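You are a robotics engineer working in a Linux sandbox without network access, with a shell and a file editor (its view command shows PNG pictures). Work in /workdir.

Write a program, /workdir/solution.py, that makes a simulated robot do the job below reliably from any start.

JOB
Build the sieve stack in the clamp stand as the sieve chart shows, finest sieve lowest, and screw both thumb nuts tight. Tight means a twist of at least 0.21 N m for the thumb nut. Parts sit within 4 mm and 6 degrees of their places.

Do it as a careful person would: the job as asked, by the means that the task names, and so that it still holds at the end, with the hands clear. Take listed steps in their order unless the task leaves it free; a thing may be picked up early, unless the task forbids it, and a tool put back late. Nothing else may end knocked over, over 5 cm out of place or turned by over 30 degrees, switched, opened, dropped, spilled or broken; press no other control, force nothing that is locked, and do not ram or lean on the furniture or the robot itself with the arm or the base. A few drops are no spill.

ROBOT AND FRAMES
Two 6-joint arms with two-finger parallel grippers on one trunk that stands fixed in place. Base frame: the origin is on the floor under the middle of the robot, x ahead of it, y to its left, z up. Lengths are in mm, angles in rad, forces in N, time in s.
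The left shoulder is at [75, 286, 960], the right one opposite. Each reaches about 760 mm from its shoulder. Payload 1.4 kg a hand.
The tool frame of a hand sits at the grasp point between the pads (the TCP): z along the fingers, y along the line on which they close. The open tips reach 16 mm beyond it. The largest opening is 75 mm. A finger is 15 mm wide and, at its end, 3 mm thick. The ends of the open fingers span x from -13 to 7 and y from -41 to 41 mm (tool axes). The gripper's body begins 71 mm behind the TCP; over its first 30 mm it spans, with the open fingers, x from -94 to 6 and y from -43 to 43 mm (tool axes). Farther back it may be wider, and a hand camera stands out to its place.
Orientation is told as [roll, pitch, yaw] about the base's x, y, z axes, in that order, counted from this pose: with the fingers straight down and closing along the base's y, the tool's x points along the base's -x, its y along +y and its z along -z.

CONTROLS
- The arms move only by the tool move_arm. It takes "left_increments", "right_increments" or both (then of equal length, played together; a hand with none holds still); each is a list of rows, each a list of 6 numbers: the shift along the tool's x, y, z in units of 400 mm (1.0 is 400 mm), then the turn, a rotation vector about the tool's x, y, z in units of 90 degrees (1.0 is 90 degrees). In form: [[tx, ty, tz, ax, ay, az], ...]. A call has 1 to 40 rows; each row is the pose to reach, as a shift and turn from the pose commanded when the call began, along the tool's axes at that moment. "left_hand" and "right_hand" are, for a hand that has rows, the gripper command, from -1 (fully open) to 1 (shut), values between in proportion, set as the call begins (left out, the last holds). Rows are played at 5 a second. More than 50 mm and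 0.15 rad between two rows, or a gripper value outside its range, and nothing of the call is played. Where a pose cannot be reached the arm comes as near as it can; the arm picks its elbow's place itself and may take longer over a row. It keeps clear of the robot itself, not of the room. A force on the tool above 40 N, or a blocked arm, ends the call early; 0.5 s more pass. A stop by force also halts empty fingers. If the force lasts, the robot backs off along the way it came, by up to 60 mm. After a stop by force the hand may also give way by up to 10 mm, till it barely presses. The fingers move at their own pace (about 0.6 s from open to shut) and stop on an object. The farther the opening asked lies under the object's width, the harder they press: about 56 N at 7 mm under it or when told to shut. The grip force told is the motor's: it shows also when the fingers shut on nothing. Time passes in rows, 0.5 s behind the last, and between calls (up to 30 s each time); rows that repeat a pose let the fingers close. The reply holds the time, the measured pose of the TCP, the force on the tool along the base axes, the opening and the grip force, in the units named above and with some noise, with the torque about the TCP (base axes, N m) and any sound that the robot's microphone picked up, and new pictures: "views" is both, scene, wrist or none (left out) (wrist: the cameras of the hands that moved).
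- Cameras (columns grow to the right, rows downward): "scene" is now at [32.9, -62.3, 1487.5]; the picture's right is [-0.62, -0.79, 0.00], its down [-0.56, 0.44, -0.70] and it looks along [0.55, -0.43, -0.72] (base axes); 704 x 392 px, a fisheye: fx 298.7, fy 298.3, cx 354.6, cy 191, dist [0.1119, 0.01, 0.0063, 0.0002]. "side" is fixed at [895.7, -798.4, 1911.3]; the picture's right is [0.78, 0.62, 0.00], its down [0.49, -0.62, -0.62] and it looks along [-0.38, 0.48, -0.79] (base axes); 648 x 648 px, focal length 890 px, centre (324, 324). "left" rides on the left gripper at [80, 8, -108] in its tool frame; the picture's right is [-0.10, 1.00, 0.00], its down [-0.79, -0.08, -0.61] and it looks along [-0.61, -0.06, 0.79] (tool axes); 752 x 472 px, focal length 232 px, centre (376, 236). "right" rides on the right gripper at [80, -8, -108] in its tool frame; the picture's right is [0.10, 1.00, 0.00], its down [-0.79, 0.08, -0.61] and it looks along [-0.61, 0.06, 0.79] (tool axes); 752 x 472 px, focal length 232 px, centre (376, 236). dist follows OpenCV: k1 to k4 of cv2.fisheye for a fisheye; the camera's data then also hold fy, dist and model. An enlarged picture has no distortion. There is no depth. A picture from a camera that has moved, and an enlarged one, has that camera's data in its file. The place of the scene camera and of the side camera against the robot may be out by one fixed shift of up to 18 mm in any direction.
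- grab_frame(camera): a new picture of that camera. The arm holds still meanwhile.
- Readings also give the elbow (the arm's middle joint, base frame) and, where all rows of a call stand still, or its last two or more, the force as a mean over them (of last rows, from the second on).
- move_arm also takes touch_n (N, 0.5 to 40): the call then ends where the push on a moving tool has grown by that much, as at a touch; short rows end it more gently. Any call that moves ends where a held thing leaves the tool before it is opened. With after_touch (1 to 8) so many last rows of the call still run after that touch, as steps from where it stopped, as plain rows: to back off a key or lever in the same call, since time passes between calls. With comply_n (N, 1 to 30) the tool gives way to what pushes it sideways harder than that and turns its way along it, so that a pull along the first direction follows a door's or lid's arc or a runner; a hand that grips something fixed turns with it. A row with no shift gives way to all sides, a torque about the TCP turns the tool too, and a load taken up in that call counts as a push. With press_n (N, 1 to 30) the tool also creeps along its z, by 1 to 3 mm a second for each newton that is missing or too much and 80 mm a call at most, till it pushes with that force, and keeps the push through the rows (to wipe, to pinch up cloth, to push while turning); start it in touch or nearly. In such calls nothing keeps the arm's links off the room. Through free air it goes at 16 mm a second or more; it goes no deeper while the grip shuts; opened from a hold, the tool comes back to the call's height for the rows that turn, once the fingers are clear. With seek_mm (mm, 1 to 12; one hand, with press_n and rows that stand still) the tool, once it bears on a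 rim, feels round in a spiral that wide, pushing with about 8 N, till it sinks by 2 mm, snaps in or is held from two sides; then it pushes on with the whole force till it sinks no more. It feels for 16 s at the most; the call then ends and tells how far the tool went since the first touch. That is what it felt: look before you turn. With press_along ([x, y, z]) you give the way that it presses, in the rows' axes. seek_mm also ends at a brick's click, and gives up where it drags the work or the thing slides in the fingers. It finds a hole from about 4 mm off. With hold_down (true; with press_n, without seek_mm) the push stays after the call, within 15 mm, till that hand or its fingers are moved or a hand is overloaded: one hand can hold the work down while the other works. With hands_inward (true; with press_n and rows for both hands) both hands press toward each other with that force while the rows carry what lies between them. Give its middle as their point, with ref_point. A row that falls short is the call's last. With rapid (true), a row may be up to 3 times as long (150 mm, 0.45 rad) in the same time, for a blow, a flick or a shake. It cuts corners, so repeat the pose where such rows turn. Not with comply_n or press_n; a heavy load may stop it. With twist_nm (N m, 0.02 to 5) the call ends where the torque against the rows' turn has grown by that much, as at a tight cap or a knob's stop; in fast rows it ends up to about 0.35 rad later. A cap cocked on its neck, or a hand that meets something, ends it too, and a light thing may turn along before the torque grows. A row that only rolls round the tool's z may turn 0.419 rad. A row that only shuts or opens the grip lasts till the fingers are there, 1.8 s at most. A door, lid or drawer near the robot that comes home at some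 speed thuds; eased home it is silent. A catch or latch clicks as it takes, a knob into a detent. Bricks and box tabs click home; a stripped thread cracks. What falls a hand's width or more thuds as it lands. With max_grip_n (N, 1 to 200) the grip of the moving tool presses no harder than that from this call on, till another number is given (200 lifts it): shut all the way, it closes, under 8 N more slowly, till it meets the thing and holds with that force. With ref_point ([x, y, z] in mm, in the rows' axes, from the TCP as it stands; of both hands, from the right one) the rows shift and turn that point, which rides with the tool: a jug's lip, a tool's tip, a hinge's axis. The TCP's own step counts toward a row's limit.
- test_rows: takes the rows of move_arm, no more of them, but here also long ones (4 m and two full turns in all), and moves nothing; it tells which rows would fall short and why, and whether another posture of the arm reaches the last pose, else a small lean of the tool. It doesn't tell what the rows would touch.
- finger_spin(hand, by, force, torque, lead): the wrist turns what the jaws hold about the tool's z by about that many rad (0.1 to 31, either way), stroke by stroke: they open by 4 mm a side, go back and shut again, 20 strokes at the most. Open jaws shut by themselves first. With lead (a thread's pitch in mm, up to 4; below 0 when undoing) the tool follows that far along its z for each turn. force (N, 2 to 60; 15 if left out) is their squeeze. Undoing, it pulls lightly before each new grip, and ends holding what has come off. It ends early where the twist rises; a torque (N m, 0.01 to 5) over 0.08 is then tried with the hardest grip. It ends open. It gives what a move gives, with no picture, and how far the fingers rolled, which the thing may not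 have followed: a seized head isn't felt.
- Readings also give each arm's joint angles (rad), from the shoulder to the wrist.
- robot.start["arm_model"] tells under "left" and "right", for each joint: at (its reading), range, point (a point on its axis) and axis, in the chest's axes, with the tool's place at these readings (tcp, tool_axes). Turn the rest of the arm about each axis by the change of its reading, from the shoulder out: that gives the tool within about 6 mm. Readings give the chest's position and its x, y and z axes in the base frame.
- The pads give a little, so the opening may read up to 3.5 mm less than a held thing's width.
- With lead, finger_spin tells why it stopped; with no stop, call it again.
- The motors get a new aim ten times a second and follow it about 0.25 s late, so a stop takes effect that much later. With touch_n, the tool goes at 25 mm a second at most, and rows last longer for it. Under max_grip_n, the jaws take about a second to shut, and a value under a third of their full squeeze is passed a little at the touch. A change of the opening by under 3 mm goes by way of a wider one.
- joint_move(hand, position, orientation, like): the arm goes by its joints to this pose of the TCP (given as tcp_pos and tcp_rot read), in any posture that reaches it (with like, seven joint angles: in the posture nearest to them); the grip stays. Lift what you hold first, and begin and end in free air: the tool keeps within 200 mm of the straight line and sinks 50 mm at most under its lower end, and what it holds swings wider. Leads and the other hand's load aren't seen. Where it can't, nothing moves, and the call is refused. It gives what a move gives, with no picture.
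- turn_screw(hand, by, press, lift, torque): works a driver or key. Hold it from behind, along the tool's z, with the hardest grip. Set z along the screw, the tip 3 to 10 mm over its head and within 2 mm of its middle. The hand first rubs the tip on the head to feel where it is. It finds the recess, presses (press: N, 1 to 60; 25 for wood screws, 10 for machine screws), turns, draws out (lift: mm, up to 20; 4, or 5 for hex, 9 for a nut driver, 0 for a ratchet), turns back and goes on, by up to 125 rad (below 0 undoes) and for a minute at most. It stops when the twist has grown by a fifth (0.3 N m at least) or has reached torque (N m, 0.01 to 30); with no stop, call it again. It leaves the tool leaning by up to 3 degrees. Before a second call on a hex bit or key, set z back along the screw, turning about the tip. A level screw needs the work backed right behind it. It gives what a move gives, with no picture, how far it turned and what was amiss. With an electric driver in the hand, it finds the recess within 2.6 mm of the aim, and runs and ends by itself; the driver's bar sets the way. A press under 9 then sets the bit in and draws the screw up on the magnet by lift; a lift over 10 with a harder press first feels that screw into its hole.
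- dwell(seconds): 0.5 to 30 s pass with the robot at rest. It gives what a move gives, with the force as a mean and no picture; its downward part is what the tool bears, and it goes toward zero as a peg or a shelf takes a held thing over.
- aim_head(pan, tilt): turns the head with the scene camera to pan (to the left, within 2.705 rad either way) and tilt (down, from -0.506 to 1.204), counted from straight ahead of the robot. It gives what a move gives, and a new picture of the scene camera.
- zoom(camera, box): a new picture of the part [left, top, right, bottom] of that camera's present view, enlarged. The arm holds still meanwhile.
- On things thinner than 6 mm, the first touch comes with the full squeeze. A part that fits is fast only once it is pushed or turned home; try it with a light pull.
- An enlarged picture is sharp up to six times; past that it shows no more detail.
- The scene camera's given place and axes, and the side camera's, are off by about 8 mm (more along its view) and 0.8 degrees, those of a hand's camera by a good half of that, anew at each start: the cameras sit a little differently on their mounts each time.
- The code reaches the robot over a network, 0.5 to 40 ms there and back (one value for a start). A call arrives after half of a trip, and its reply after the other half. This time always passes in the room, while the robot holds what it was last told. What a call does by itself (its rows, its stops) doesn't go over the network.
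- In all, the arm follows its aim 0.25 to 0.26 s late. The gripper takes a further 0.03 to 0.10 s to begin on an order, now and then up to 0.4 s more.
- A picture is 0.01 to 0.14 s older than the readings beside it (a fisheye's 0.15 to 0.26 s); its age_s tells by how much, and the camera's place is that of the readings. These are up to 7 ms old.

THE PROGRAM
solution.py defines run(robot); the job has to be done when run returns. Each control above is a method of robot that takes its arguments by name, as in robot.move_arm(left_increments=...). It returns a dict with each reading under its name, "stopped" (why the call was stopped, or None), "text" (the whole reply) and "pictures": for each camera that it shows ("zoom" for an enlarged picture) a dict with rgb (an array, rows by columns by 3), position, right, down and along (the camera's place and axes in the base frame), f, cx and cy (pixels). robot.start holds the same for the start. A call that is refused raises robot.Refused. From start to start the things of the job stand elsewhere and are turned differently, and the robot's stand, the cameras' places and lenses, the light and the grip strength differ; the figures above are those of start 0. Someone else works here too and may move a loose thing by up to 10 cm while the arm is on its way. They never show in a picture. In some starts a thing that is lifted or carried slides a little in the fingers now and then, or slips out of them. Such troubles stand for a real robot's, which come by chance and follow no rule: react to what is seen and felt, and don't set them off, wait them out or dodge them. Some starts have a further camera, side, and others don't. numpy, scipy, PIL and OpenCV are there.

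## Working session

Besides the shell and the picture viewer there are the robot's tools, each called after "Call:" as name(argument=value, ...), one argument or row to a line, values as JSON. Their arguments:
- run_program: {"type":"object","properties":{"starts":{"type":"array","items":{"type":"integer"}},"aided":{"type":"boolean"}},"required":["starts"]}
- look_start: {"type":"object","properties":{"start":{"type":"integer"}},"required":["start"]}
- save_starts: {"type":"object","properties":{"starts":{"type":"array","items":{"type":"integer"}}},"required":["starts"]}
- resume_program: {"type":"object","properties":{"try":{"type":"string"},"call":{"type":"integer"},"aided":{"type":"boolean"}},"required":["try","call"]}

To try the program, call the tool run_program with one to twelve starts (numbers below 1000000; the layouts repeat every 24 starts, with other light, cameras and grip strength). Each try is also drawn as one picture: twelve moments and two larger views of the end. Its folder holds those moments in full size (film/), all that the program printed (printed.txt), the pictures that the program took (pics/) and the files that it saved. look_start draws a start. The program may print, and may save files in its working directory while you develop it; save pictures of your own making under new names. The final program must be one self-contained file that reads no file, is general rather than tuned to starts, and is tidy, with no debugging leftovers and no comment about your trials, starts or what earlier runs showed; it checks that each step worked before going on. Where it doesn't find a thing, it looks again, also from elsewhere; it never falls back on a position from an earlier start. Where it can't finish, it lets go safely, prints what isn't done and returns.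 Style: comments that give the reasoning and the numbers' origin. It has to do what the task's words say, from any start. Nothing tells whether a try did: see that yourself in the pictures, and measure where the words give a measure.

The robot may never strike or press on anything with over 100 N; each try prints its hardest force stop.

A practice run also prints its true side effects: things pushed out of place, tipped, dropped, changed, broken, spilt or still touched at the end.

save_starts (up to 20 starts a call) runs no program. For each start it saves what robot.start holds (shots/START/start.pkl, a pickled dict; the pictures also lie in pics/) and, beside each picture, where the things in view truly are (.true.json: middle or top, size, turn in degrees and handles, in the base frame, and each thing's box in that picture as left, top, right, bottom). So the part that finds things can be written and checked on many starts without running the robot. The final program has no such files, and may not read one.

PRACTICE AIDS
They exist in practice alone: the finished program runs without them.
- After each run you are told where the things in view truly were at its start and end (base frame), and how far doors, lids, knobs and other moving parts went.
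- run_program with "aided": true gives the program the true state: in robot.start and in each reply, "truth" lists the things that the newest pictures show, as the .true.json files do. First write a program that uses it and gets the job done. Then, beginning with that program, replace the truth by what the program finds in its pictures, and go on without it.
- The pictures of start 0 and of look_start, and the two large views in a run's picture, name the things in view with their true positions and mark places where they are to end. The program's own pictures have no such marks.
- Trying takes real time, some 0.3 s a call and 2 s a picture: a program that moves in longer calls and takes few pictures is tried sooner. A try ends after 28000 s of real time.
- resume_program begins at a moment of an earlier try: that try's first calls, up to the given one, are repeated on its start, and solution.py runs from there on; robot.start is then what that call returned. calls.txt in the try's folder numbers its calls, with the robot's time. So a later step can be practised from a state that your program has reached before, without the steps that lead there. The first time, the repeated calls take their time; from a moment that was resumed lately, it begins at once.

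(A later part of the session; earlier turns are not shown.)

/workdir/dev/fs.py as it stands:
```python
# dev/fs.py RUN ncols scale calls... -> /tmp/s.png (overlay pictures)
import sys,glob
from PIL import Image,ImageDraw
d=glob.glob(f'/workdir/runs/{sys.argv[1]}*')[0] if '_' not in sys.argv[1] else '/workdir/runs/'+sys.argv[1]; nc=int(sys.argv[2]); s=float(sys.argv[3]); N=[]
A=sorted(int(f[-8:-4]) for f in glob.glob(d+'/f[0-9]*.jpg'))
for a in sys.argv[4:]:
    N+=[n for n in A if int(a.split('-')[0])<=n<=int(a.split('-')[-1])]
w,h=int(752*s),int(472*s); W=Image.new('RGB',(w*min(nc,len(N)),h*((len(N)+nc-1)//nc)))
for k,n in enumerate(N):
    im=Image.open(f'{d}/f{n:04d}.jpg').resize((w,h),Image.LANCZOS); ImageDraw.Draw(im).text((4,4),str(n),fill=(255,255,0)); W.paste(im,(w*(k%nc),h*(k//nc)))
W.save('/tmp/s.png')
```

```bash
cd /workdir && python3 dev/fs.py 037_start84 2 0.9 530 545 547 550 && cp /tmp/s.png /tmp/s1.png && python3 dev/fs.py 037_start84 3 0.6 262-295; awk '/^255 t/{f=1} f' runs/037_start84/log.txt | head -26 | cut -c1-150
```

```text
255 t=356 PICK 2 mm sieve [ 617.7 -130.1  784.6] right tilt 50 yaw 10/12 ease 13
  259 SIEVE r25 s0.60 d [ 0.6 -1.6 -0.6] a [-1.   0.1 -0. ]  0.1s
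  262 SIEVE r7 s0.63 d [ 0.  -0.   1.5] a [0.4 0.1 0. ]  0.1s
  264 SIEVE r5 s0.53 d [-0.  -1.3 -2. ] a [-0.1 -0.  -0. ]  0.1s
  266 SIEVE r5 s0.46 d [ 0.5 -0.3 -0.1] a [-0.2  0.8 -0. ]  0.1s
  270 SIEVE r6 s0.73 d [-0.8  0.6 -4.2] a [ 0.7 -4.4 -0. ]  0.2s
  held gap 35.5 hold [21.9 -0.3 19.1] offset [-6.2 -6.7 -4.9] skew [-4.6  0.3  2.2]
  272 ASM r20 s0.70 d [ 1.  -4.2 -2.1] a [-0.4  1.2 -0.5] top [2.2 1.8] 0.8s
  272 SIEVE r5 s0.67 d [ 0.2  0.1 -0.1] a [ 0.1 -0.3 -0. ]  0.2s
  275 ASM r7 s0.42 d [ 5.8  2.8 -3.7] a [ 1.  -2.2  0. ] top [3.2 2.5] 0.3s
  275 ASM r20 s0.65 d [ 8.3  4.6 -6. ] a [ 1.3 -2.5  0.3] top [1.5 1. ] 1.9s
  275 SIEVE r3 s0.70 d [0.4 0.  0. ] a [ 0.  -0.8  0. ]  0.1s
  275 miss [-1.7 -1.2 24.9] lean 0.4 gap 36.0 
  280 ASM r7 s0.40 d [-4.2 -2.4  4. ] a [-0.4  1.2  1.1] top [1.9 1.1] 0.4s
  280 ASM r20 s0.73 d [-7.1 -4.2  7. ] a [-1.3  2.2  0.4] top [1.4 1.2] 2.0s
  280 SIEVE r3 s0.71 d [ 0.   0.  -0.1] a [ 0.2 -0.4 -0. ]  0.1s
  280 miss [11.6  6.7  6. ] lean 4.4 gap 35.7 
  285 ASM r7 s0.71 d [ 1.9  1.4 -0.8] a [-0.3  0.5  0.1] top [1.3 1. ] 0.3s
  285 SIEVE r3 s0.71 d [ 0.3  0.1 -0. ] a [ 0.2 -0.4 -0. ]  0.1s
  285 miss [8.1 4.  6. ] lean 3.2 gap 36.1 
  290 ASM r7 s0.40 d [1.1 4.9 4.6] a [-0.5  1.4  0.5] top [1.6 1.7] 0.3s
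  290 ASM r20 s0.41 d [ 6.8  7.2 -1.5] a [-3.9  5.8  3.3] top [2.  1.1] 2.0s
  290 SIEVE r3 s0.70 d [0.2 0.2 0.1] a [ 0.2 -0.7 -0. ]  0.1s
  290 miss [17.8  7.7 -5.8] lean 8.2 gap 36.2 
  295 ASM r7 s0.42 d [ 1.1 -1.5 -8.1] a [-1.4  1.1 -0.5] top [1.2 1.1] 0.4s
  295 ASM r20 s0.61 d [  0.2  -1.1 -10.4] a [-2.3  2.1 -1.9] top [1.1 0.7] 2.1s
```

View /tmp/s1.png

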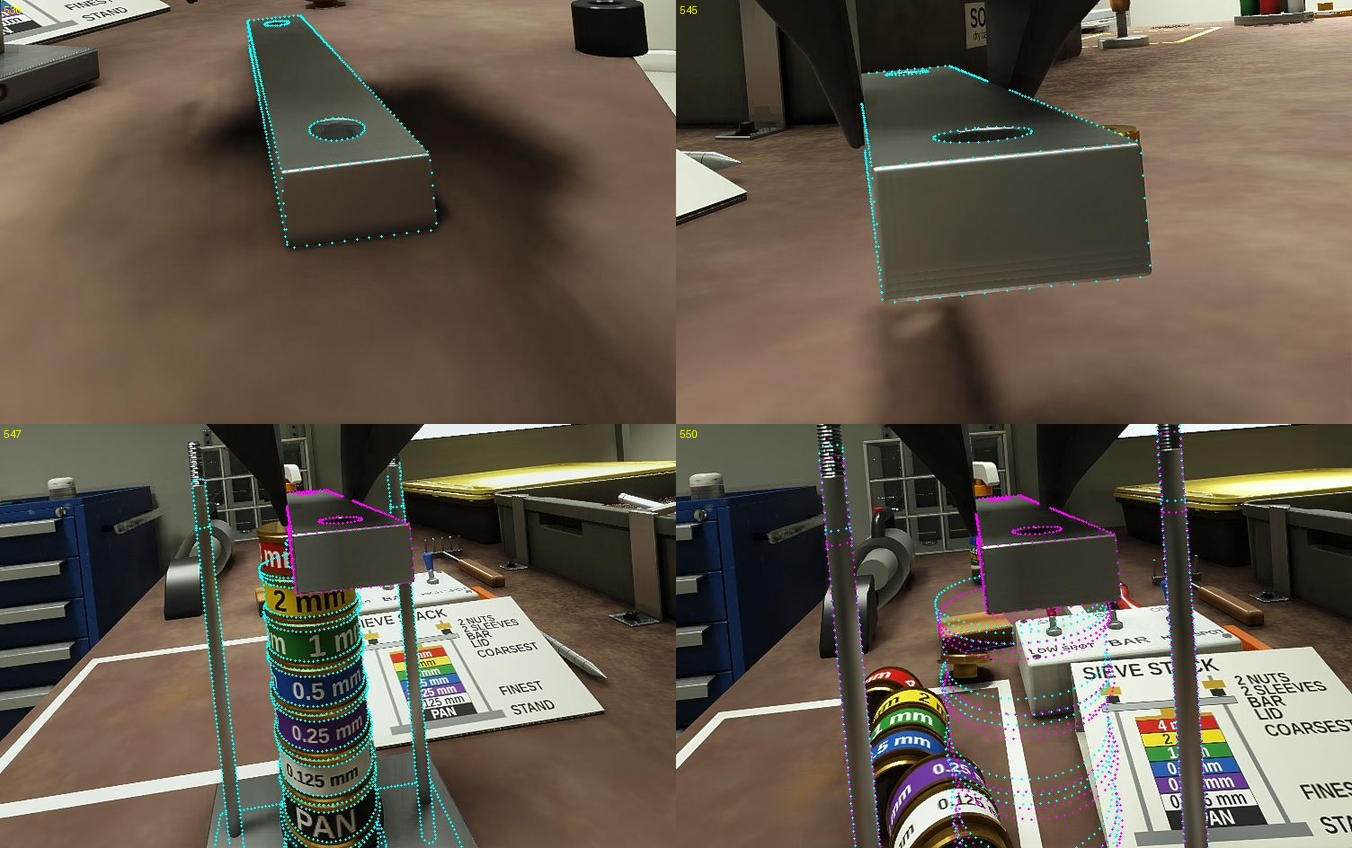

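View /tmp/s.png

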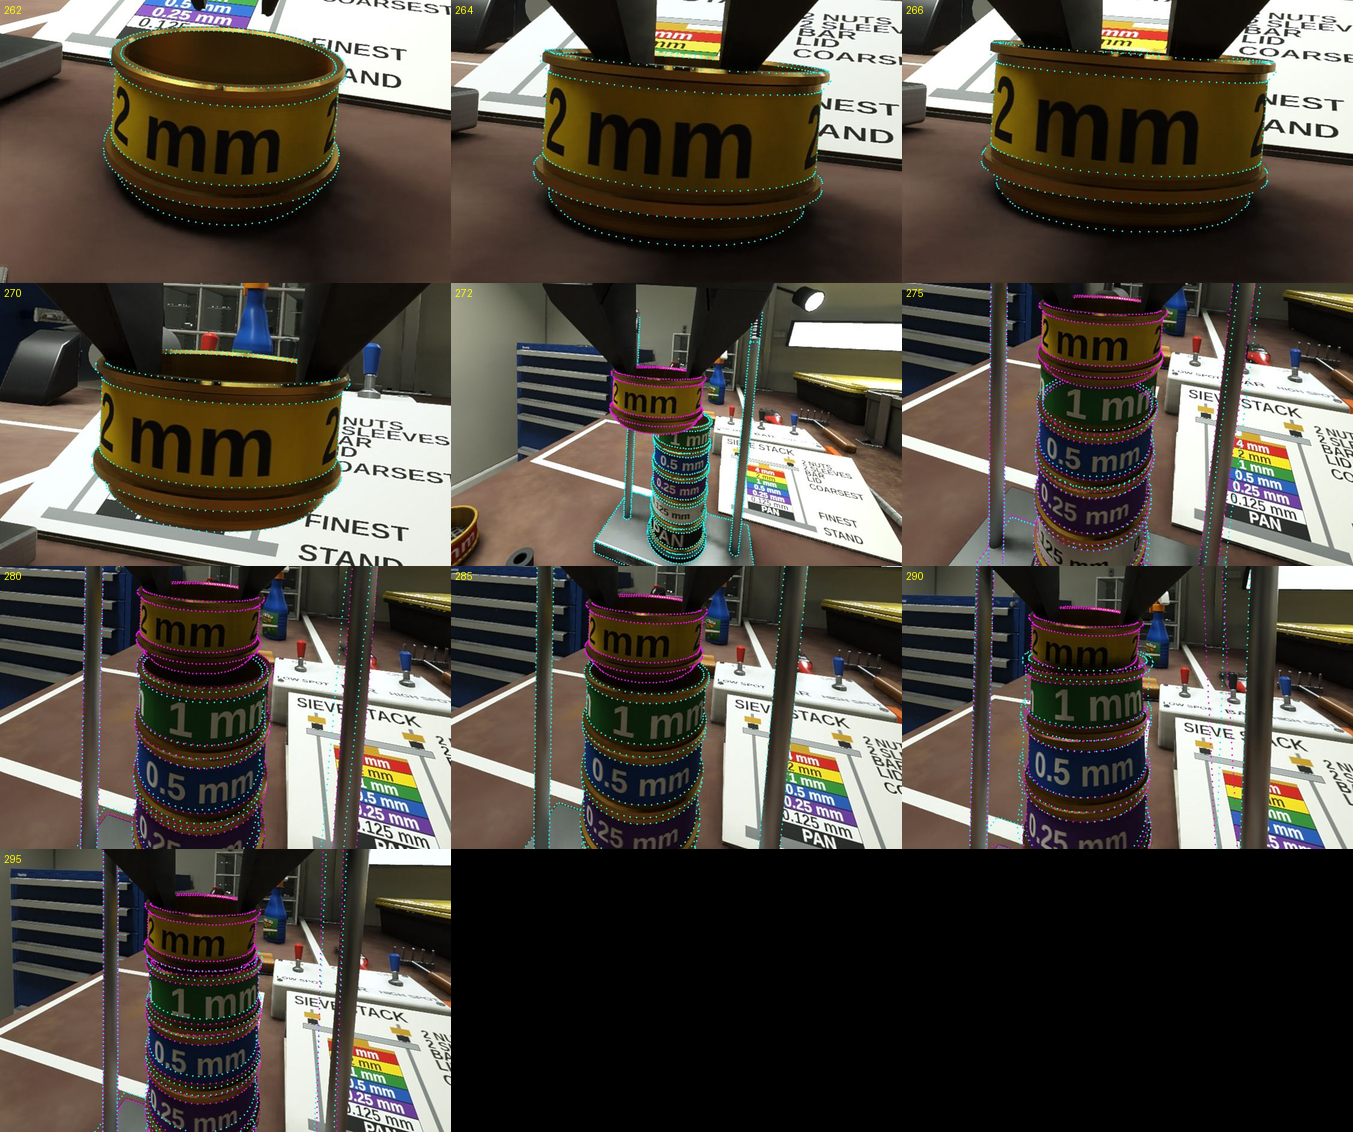

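```bash
cd /workdir; wc -l src/*.py; cat src/a_base.py
```

```text
   92 src/a_base.py
  196 src/b_shapes.py
  203 src/c_vision.py
  147 src/d_survey.py
  315 src/e_arm.py
   80 src/f_plan.py
  437 src/g_job.py
  180 src/h_nuts.py
   52 src/i_run.py
 1702 total
"""Build the sieve stack in the clamp stand and tighten both thumb nuts.

The head camera finds the parts. Every grip and every fit is then guided by the
camera of the working hand, since the arm's readings are further off (some mm,
2 to 6 degrees) than the fits allow (1.5 to 2.5 mm). Lengths are in mm, angles
in rad, and a pose is a pair (position, axes as the columns of a matrix).
"""
import contextlib
import functools
import itertools
from collections import Counter, namedtuple

import cv2
import numpy as np
from scipy.optimize import linear_sum_assignment
from scipy.spatial import ConvexHull
from scipy.spatial.transform import Rotation

DEG = np.pi / 180
X, Y, Z = np.eye(3)
LEVEL = np.eye(3)
FINGERS_DOWN = np.diag([-1.0, 1.0, -1.0])


class Trouble(Exception):
    """A step did not work; the text says what was seen or felt."""


class Slipped(Trouble):
    """What the fingers held has left them."""


def turn(vector):
    return Rotation.from_rotvec(vector).as_matrix()


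def turn_vector(axes):
    return Rotation.from_matrix(axes).as_rotvec()


def turn_onto(a, b):
    """The smallest rotation that takes the unit vector a onto b."""
    axis = np.cross(a, b)
    return turn(unit(axis) * np.arctan2(norm(axis), a @ b))


def norm(v):
    return np.linalg.norm(v, axis=-1)


def unit(v):
    return v / (norm(v)[..., None] + 1e-12)


def at_most(v, length):
    return min(norm(v), length) * unit(v)


def flat(v):
    return v * (1, 1, 0)


def bearing(v):
    return np.arctan2(v[1], v[0])


def ahead(yaw):
    return np.array([np.cos(yaw), np.sin(yaw), 0.0])


def wrap(angle, period=2 * np.pi):
    return (angle + period / 2) % period - period / 2


def lean(axes):
    return np.arccos(np.clip(axes[2, 2], -1, 1))


def compose(a, b):
    """Pose b, given in the frame of pose a, in the frame that a is given in."""
    return a[0] + a[1] @ b[0], a[1] @ b[1]


def inverse(pose):
    return -pose[1].T @ pose[0], pose[1].T


def hand_axes(yaw, tilt):
    """Tool axes with the fingers leaning by tilt from straight down toward yaw."""
    return turn(Z * yaw) @ turn(-Y * tilt) @ FINGERS_DOWN
```

```bash
cd /workdir; cat src/e_arm.py
```

```text
# ---------------------------------------------------------------------------
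# The arms: reach, clearance, moves and the hand's camera.
# ---------------------------------------------------------------------------

# Link lengths from robot.start["arm_model"]: the first joint's place, then the
# offset to the shoulder, upper arm, cranked forearm, wrist, hand, and the TCP
# beside the hand's axis.
ARM_BASE = np.array([60.0, 300.0, 960.0])
SHOULDER, UPPER_ARM, FOREARM, CRANK = 20.0, 264.0, np.hypot(245, 60), np.arctan2(60, 245)
WRIST, HAND, TCP_ASIDE = 73.95, 166.4, 44.0
# The joints' ranges, less 0.03 for the lead of the commands. The elbow
# always stays a little bent, and open enough for the wrist to pass the shoulder.
LOWEST = np.array([-2.5, -1.53, CRANK + 0.15, -1.536, -1.536, -2.06])
HIGHEST = np.array([2.5, 2.06, 2.9, 1.536, 1.536, 2.06])
# Friction holds each joint this far behind its command, whichever way it goes.
STICKING = np.array([0.001, 0.0055, 0.0015, 0.013, 0.009, 0.009])
STIFFNESS = np.array([400, 400, 400, 13, 13, 8.5])  # N m a rad, from how the joints yield under a known force
WIDEST = 75.0
# Posts (x, y, top, radius) that cover the trunk's beam and the arms' feet on it.
TRUNK = np.array([(0, y, 850, 158) for y in range(-360, 361, 60)] + [(60, y, 1020, 52) for y in (-300, 300)])


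def posture(base, pose):
    """The six joint angles for a pose, and how many mm more the arm could stretch."""
    position, axes = pose
    wrist = position - HAND * axes[:, 2] - TCP_ASIDE * axes[:, 0] - base
    out = unit(flat(wrist))
    across = np.cross(Z, out)
    link = unit(axes[:, 2] - (axes[:, 2] @ across) * across)
    x, z = (wrist - WRIST * link) @ out - SHOULDER, (wrist - WRIST * link)[2]
    bend = np.arccos(np.clip((x * x + z * z - UPPER_ARM ** 2 - FOREARM ** 2) / (2 * UPPER_ARM * FOREARM), -1, 1))
    lift = np.arctan2(x, z) - np.arctan2(FOREARM * np.sin(bend), UPPER_ARM + FOREARM * np.cos(bend))
    unrolled = np.cross(across, link)
    joints = [bearing(out), lift, bend + CRANK, wrap(np.arctan2(link @ out, link[2]) - lift - bend - CRANK),
              np.arcsin(np.clip(axes[:, 2] @ across, -1, 1)),
              np.arctan2(np.cross(unrolled, axes[:, 0]) @ axes[:, 2], unrolled @ axes[:, 0])]
    return np.array(joints), UPPER_ARM + FOREARM - np.hypot(x, z)


def links(base, joints):
    """For six joint angles: the places of the elbow and of both wrist joints, and the hand's pose."""
    swing, lift, elbow, pitch, sideways, roll = joints
    out, across = ahead(swing), ahead(swing + 90 * DEG)
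    ways = np.array([np.sin(a) * out + np.cos(a) * Z for a in (lift, lift + elbow - CRANK, lift + elbow + pitch)])
    places = base + SHOULDER * out + np.cumsum(ways * [[UPPER_ARM], [FOREARM], [WRIST]], 0)
    unrolled, along = np.cross(across, ways[2]), np.cos(sideways) * ways[2] + np.sin(sideways) * across
    axes = turn(along * roll) @ np.c_[unrolled, np.cross(along, unrolled), along]
    return places, (places[2] + axes @ (TCP_ASIDE, 0, HAND), axes)


def reach_margin(base, pose):
    """How far, in mm, a pose lies inside the arm's range; 0.01 rad count as 1 mm, at the elbow as 2.5."""
    joints, stretch = posture(base, pose)
    return min(stretch, *100 * np.delete(joints - LOWEST, 2), *(100, 100, 250, 100, 100, 100) * (HIGHEST - joints))


@functools.cache
def hand_balls(side, gap):
    """Balls (x, y, z, radius) in the tool frame that cover the hand; the camera comes first."""
    balls = [(92, 9 * side, -122, 15)] + [(x, side * x / 10, -126, 8) for x in range(0, 80, 12)]
    balls += [(x, y, -86, 15) for x in (-79, -55, -33, -9) for y in (-28, 0, 28)]
    balls += [(-TCP_ASIDE, 0, -130, 42)]
    backs, depths, thicknesses = np.array(FINGER[4:0:-1]).T
    for z in range(-65, 17, 9):
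        back, thick = np.interp(z, depths, backs), np.interp(z, depths, thicknesses)
        balls += [(x, s * (gap / 2 + y), z, 0.5) for x in np.linspace(back, 7, int(2.7 - back / 10))
                  for y in (0, thick) for s in (-1, 1)]
    return np.array(balls)


def motor_balls(joints):
    """Balls in the tool frame that cover the motor on the back of
    the wrist, which is 56 mm square and ends 100 mm from its axis."""
    centres = np.array(list(itertools.product((-45, -65, -85), (-14, 14), (-14, 14))))
    centres = centres @ turn(-X * joints[4]) @ turn(Z * joints[5]) - (TCP_ASIDE, 0, HAND)
    return np.c_[centres, np.full(len(centres), 18)]


def posts_of(parts):
    """Upright cylinders (x, y, top, radius) that cover these parts."""
    return np.array([(*(p.pose[0] + p.pose[1] @ (x, y, top)), radius)
                     for p in parts for x, y, radius, top in p.shape.posts]).reshape(-1, 4)


def between(a, b, step=20.0, angle=0.1):
    """Evenly spaced poses after a, up to b."""
    rotation = turn_vector(b[1] @ a[1].T)
    n = int(max(norm(b[0] - a[0]) / step, norm(rotation) / angle)) + 1
    return [(a[0] + (b[0] - a[0]) * k / n, turn(rotation * k / n) @ a[1]) for k in range(1, n + 1)]


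def moved(pose, shift):
    return pose[0] + shift, pose[1]


def heading(axes):
    """The yaw of a hand."""
    return bearing(np.cross(axes[:, 1], Z))


class Arm:
    """One arm with its hand and camera. Poses are in the frame in which the parts were
    found; the readings differ from it by offset and skew, which the camera keeps up to date."""

    def __init__(self, robot, name):
        self.robot, self.name = robot, name
        self.side = 1 if name == "left" else -1
        self.base = ARM_BASE * (1, self.side, 1)
        self.offset, self.skew = np.zeros(3), LEVEL
        self.sag = np.zeros(6)  # how far weight holds each joint off its command
        self.mount, self.calibrated = (np.zeros(3), LEVEL), False
        self.held = self.hold = None  # the part in the hand, and its pose in the tool frame
        self.taken_at = None  # where that part stood, and the offset and skew there
        self.tilts_tried = []  # on the part that is to be fitted next
        self.free_height = 0.0  # the hand must rise to this before it may go anywhere else
        self.read(robot.start)
        self.aim = self.reading
        self.camera = View.of(robot.start["pictures"][name], inverse(self.reading))

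    def read(self, reply):
        self.reading = (np.array(reply[self.name + "_tcp_pos"], float),
                        Rotation.from_euler("xyz", reply[self.name + "_tcp_rot"]).as_matrix() @ FINGERS_DOWN)
        self.gap = reply[self.name + "_finger_gap"]
        self.torque = reply[self.name + "_wrist_torque"][2]

    @property
    def pose(self):
        return self.reading[0] - self.offset, self.skew @ self.reading[1]

    def as_read(self, pose):
        return pose[0] + self.offset, self.skew.T @ pose[1]

    def joints(self, pose):
        return np.clip(posture(self.base, self.as_read(pose))[0], LOWEST, HIGHEST)

    def reach(self, poses):
        return min(reach_margin(self.base, self.as_read(pose)) for pose in poses)

    def clearances(self, poses, gap, posts, bench, load=None):
        """For each pose, how far the arm and its load (shape, hold) stay from the posts
        and the trunk, and the camera, which hangs under a tilted hand, from the bench."""
        posts = np.r_[posts, TRUNK - (*self.offset, 0)]
        balls = hand_balls(self.side, round(gap))
        if load:
            rim = [(*compose(load[1], (x * X + y * Y + radius * ahead(a), LEVEL))[0], 2)
                   for x, y, radius, _ in load[0].posts for a in np.arange(0, 2 * np.pi, 8 / radius)]
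            balls = np.r_[balls, rim]
        found = []
        for pose in poses:
            joints = self.joints(pose)
            hand = np.r_[balls, motor_balls(joints)]
            elbow, *wrist = links(self.base - self.offset, joints)[0]
            at = np.r_[pose[0] + hand[:, :3] @ pose[1].T, wrist, np.linspace(wrist[0], elbow, 5)[1:3]]
            radii = np.r_[hand[:, 3], [52] * 4]  # wrist and forearm are up to 90 mm thick
            aside = norm(at[:, None, :2] - posts[:, :2]) - posts[:, 3]
            over = at[:, None, 2] - posts[:, 2]
            apart = np.where((aside > 0) & (over > 0), np.hypot(aside, over), np.maximum(aside, over))
            found.append((apart - radii[:, None]).min(initial=at[0, 2] - radii[0] - bench))
        return np.array(found)

    def play(self, aims, opening=None, **options):
        """Command these poses, one a row."""
        if opening is not None:
            options[self.name + "_hand"] = 1 - 2 * opening / WIDEST
        aims = [aim for a, b in itertools.pairwise([self.aim, *aims]) for aim in between(a, b, 48, 0.145)]
        for first in range(0, len(aims), 40):
            steps = [compose(inverse(self.aim), aim) for aim in aims[first:first + 40]]
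            options[self.name + "_increments"] = [np.r_[shift / 400, turn_vector(axes) / (90 * DEG)].tolist()
                                                  for shift, axes in steps]
            reply = self.robot.move_arm(**options)
            # After a stop the robot takes the pose that it got to as its command, and swings back to it.
            cut_short = reply["stopped"] or any("out of reach" in key for key in reply)
            self.read(self.robot.dwell(seconds=1) if cut_short else reply)
            self.aim = self.reading if cut_short else aims[first + len(steps) - 1]
            if "left the tool" in (reply["stopped"] or ""):
                self.held = None
                raise Slipped(f"the {self.name} hand has lost its hold")
            if reply["stopped"]:
                raise Trouble(f"the {self.name} arm was stopped ({reply['stopped']})")

    def move(self, *poses, step=12.0):
        """Go through these poses in straight lines, step mm a row. Left alone, friction and weight would
        put the hand up to 10 mm off, so each joint's command leads by what they take from it."""
        path = [self.pose]
        for pose in poses:
            path += between(path[-1], pose, step)
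        joints = np.array([self.joints(pose) for pose in path])
        commands = joints[1:] + self.sag + STICKING * np.tanh(np.diff(joints, axis=0) / 0.0015)
        aims = [links(self.base, command)[1] for command in commands]
        self.play(aims + aims[-1:])
        # The sag is learnt in small steps, so that a hand that meets something does not come to press on it.
        behind = np.clip(joints[-1] - self.joints(self.pose), -0.006, 0.006)
        self.sag = np.clip(self.sag + 0.4 * behind, -0.025, 0.025)
        if norm(self.pose[0] - poses[-1][0]) > 25:
            raise Trouble(f"the {self.name} arm falls short")

    def pressing(self, aim, force):
        """The command that makes a hand which is held at aim press straight down with this force."""
        joints = posture(self.base, aim)[0]
        levers = np.array([(links(self.base, joints + 1e-3 * one)[1][0] - aim[0])[2] for one in np.eye(6)])
        return links(self.base, np.clip(joints - force * levers / STIFFNESS, LOWEST, HIGHEST))[1]

    def set_opening(self, opening, force=200):
        self.play([self.aim], opening, max_grip_n=force)

    def holding(self):
        """Whether something still keeps the fingers from the opening that they were told."""
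        if self.held and abs(self.gap - GRIPS[self.held.shape].holding) < 2.5:
            self.held = None
        return self.held is not None

    def settle(self, goal, aside=1.0, up=2.0, tries=4):
        """Bring the hand within these distances of goal; each move scatters by about 0.6 mm."""
        for _ in range(tries):
            lack = goal[0] - self.pose[0]
            if norm(lack[:2]) < aside and abs(lack[2]) < up and norm(turn_vector(goal[1] @ self.pose[1].T)) < 1.2 * DEG:
                break
            self.move(goal)

    def rise(self):
        self.settle(moved(self.pose, max(0, self.free_height - self.pose[0][2]) * Z), 5, 6, 2)

    def lower(self, goal):
        """Sink to goal in steps of 6 mm. Where the hand stays 6 mm
        behind, it presses with about 4 N; it then eases off and stops."""
        for pose in between(moved(goal, (self.pose[0] - goal[0]) * Z), goal, 6):
            self.move(pose)
            if (self.pose[0] - pose[0])[2] > 6:
                return self.move(self.pose)

    def route(self, goal, posts, bench):
        """Poses that lead to goal: straight if that is free, else drawn back or lifted on the way."""
        start = self.pose
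        load = self.held and (self.held.shape, self.hold)

        high = max(start[0][2], goal[0][2])
        middle = between(start, goal, norm(goal[0] - start[0]) * 0.6 + 1e-6, 9)[0]
        routes = [[goal], [moved(start, (high - start[0][2]) * Z), moved(goal, (high - goal[0][2]) * Z), goal]]
        for back, up, home in itertools.product((0, 50, 100, 150, 200, -50), (0, 40, 80), (self.base, -1e4 * X)):
            a, b, c = (moved(pose, up * Z + back * unit(flat(home - pose[0]))) for pose in (start, middle, goal))
            routes += [[b, goal], [a, goal], [c, goal], [a, c, goal]]
        # 25 mm of room are wanted, less only near an end that has less itself.
        at_ends = self.clearances([start, goal], self.gap, posts, bench, load)
        best, most = None, -np.inf
        for route in routes:
            poses = [p for a, b in itertools.pairwise([start, *route]) for p in between(a, b, 15)]
            if self.reach(poses) > min(3, self.reach([start, goal]) - 1):
                room = self.clearances(poses, self.gap, posts, bench, load)
                distances = norm(np.array([[position - start[0], position - goal[0]] for position, _ in poses]))
                spare = (room - (at_ends - 3 + 0.15 * distances).min(1, initial=25)).min()
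                if spare > most and room.min() > min(6, at_ends.min() - 4):
                    best, most = route, spare
                if most > 0:
                    break
        if best is None or self.reach([goal]) < 0:
            raise Trouble(f"the {self.name} arm has no free way")
        return best

    def outline(self, shape, pose):
        """Points on the edges that a shape would show to the camera."""
        return pose[0] + shape.edges(pose, self.camera_pose()[0])[0] @ pose[1].T

    def view(self, points, margin):
        """An enlarged picture that shows these points, as far as the camera can, with margin mm around them."""
        to_camera = compose(self.mount, inverse(self.pose))
        points = to_camera[0] + points @ to_camera[1].T
        points = points[self.camera.shows(self.camera.pixels(points))]
        if not len(points):
            raise Trouble(f"the {self.name} hand's camera looks past its work")
        pixels = self.camera.pixels(points)
        size = np.array(self.camera.rgb.shape[1::-1])
        border = margin * self.camera.f / ((points - self.camera.eye) @ self.camera.axes[:, 2:])
        low, high = np.maximum((pixels - border).min(0), 0), np.minimum((pixels + border).max(0), size)
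        half = size / 2 * np.clip(((high - low) / size).max(), 1 / 6, 0.98)
        middle = np.clip((low + high) / 2, half + 1, size - half - 1)
        box = np.r_[middle - half, middle + half].round().astype(int).tolist()
        picture = self.robot.zoom(camera=self.name, box=box)["pictures"]["zoom"]
        view = View.of(picture)
        # The picture's own camera pose is the freshest reading of the arm.
        self.reading = compose((view.eye, view.axes), inverse((self.camera.eye, self.camera.axes)))
        view.eye, view.axes = self.camera_pose()
        return view

    def camera_pose(self):
        return compose(compose(self.pose, inverse(self.mount)), (self.camera.eye, self.camera.axes))

    def calibrate_camera(self):
        """The camera sits up to 15 mm from where it is told; the open fingertips show where.
        Where they do not stand out, the hand is turned to put something else behind them."""
        self.set_opening(WIDEST)
        best = 0.6
        for yaw in (0, -30, 60, -90):
            if yaw:
                self.move((self.pose[0], turn(Z * yaw * DEG * self.side) @ self.pose[1]))
            tips = self.pose[0] + np.array([(7, 45, 16), (-18, -45, -12)]) @ self.pose[1].T
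            fit = locate(self.view(tips, 20), FINGERTIPS, self.pose, 20, 0.5 * DEG, 0.5 * DEG)
            if fit.support > best:
                self.mount = compose(self.mount, compose(inverse(self.pose), fit.pose))
                best, self.calibrated = fit.support, True
            if best > 0.75:
                break
        if not self.calibrated:
            raise Trouble(f"the {self.name} hand's camera does not make out its fingertips")

    def in_the_way(self):
        """What rides with the hand and hides things from its camera."""
        load = [(self.held.shape, compose(self.pose, self.hold))] if self.held else []
        return [(gripper(self.gap), self.pose)] + load

    def correct(self, seen, true):
        """Take it that a thing seen at one pose truly has the other: the hand is off by as much."""
        position, axes = compose(compose(true, inverse(seen)), self.pose)
        self.offset, self.skew = self.reading[0] - position, axes @ self.reading[1].T
```

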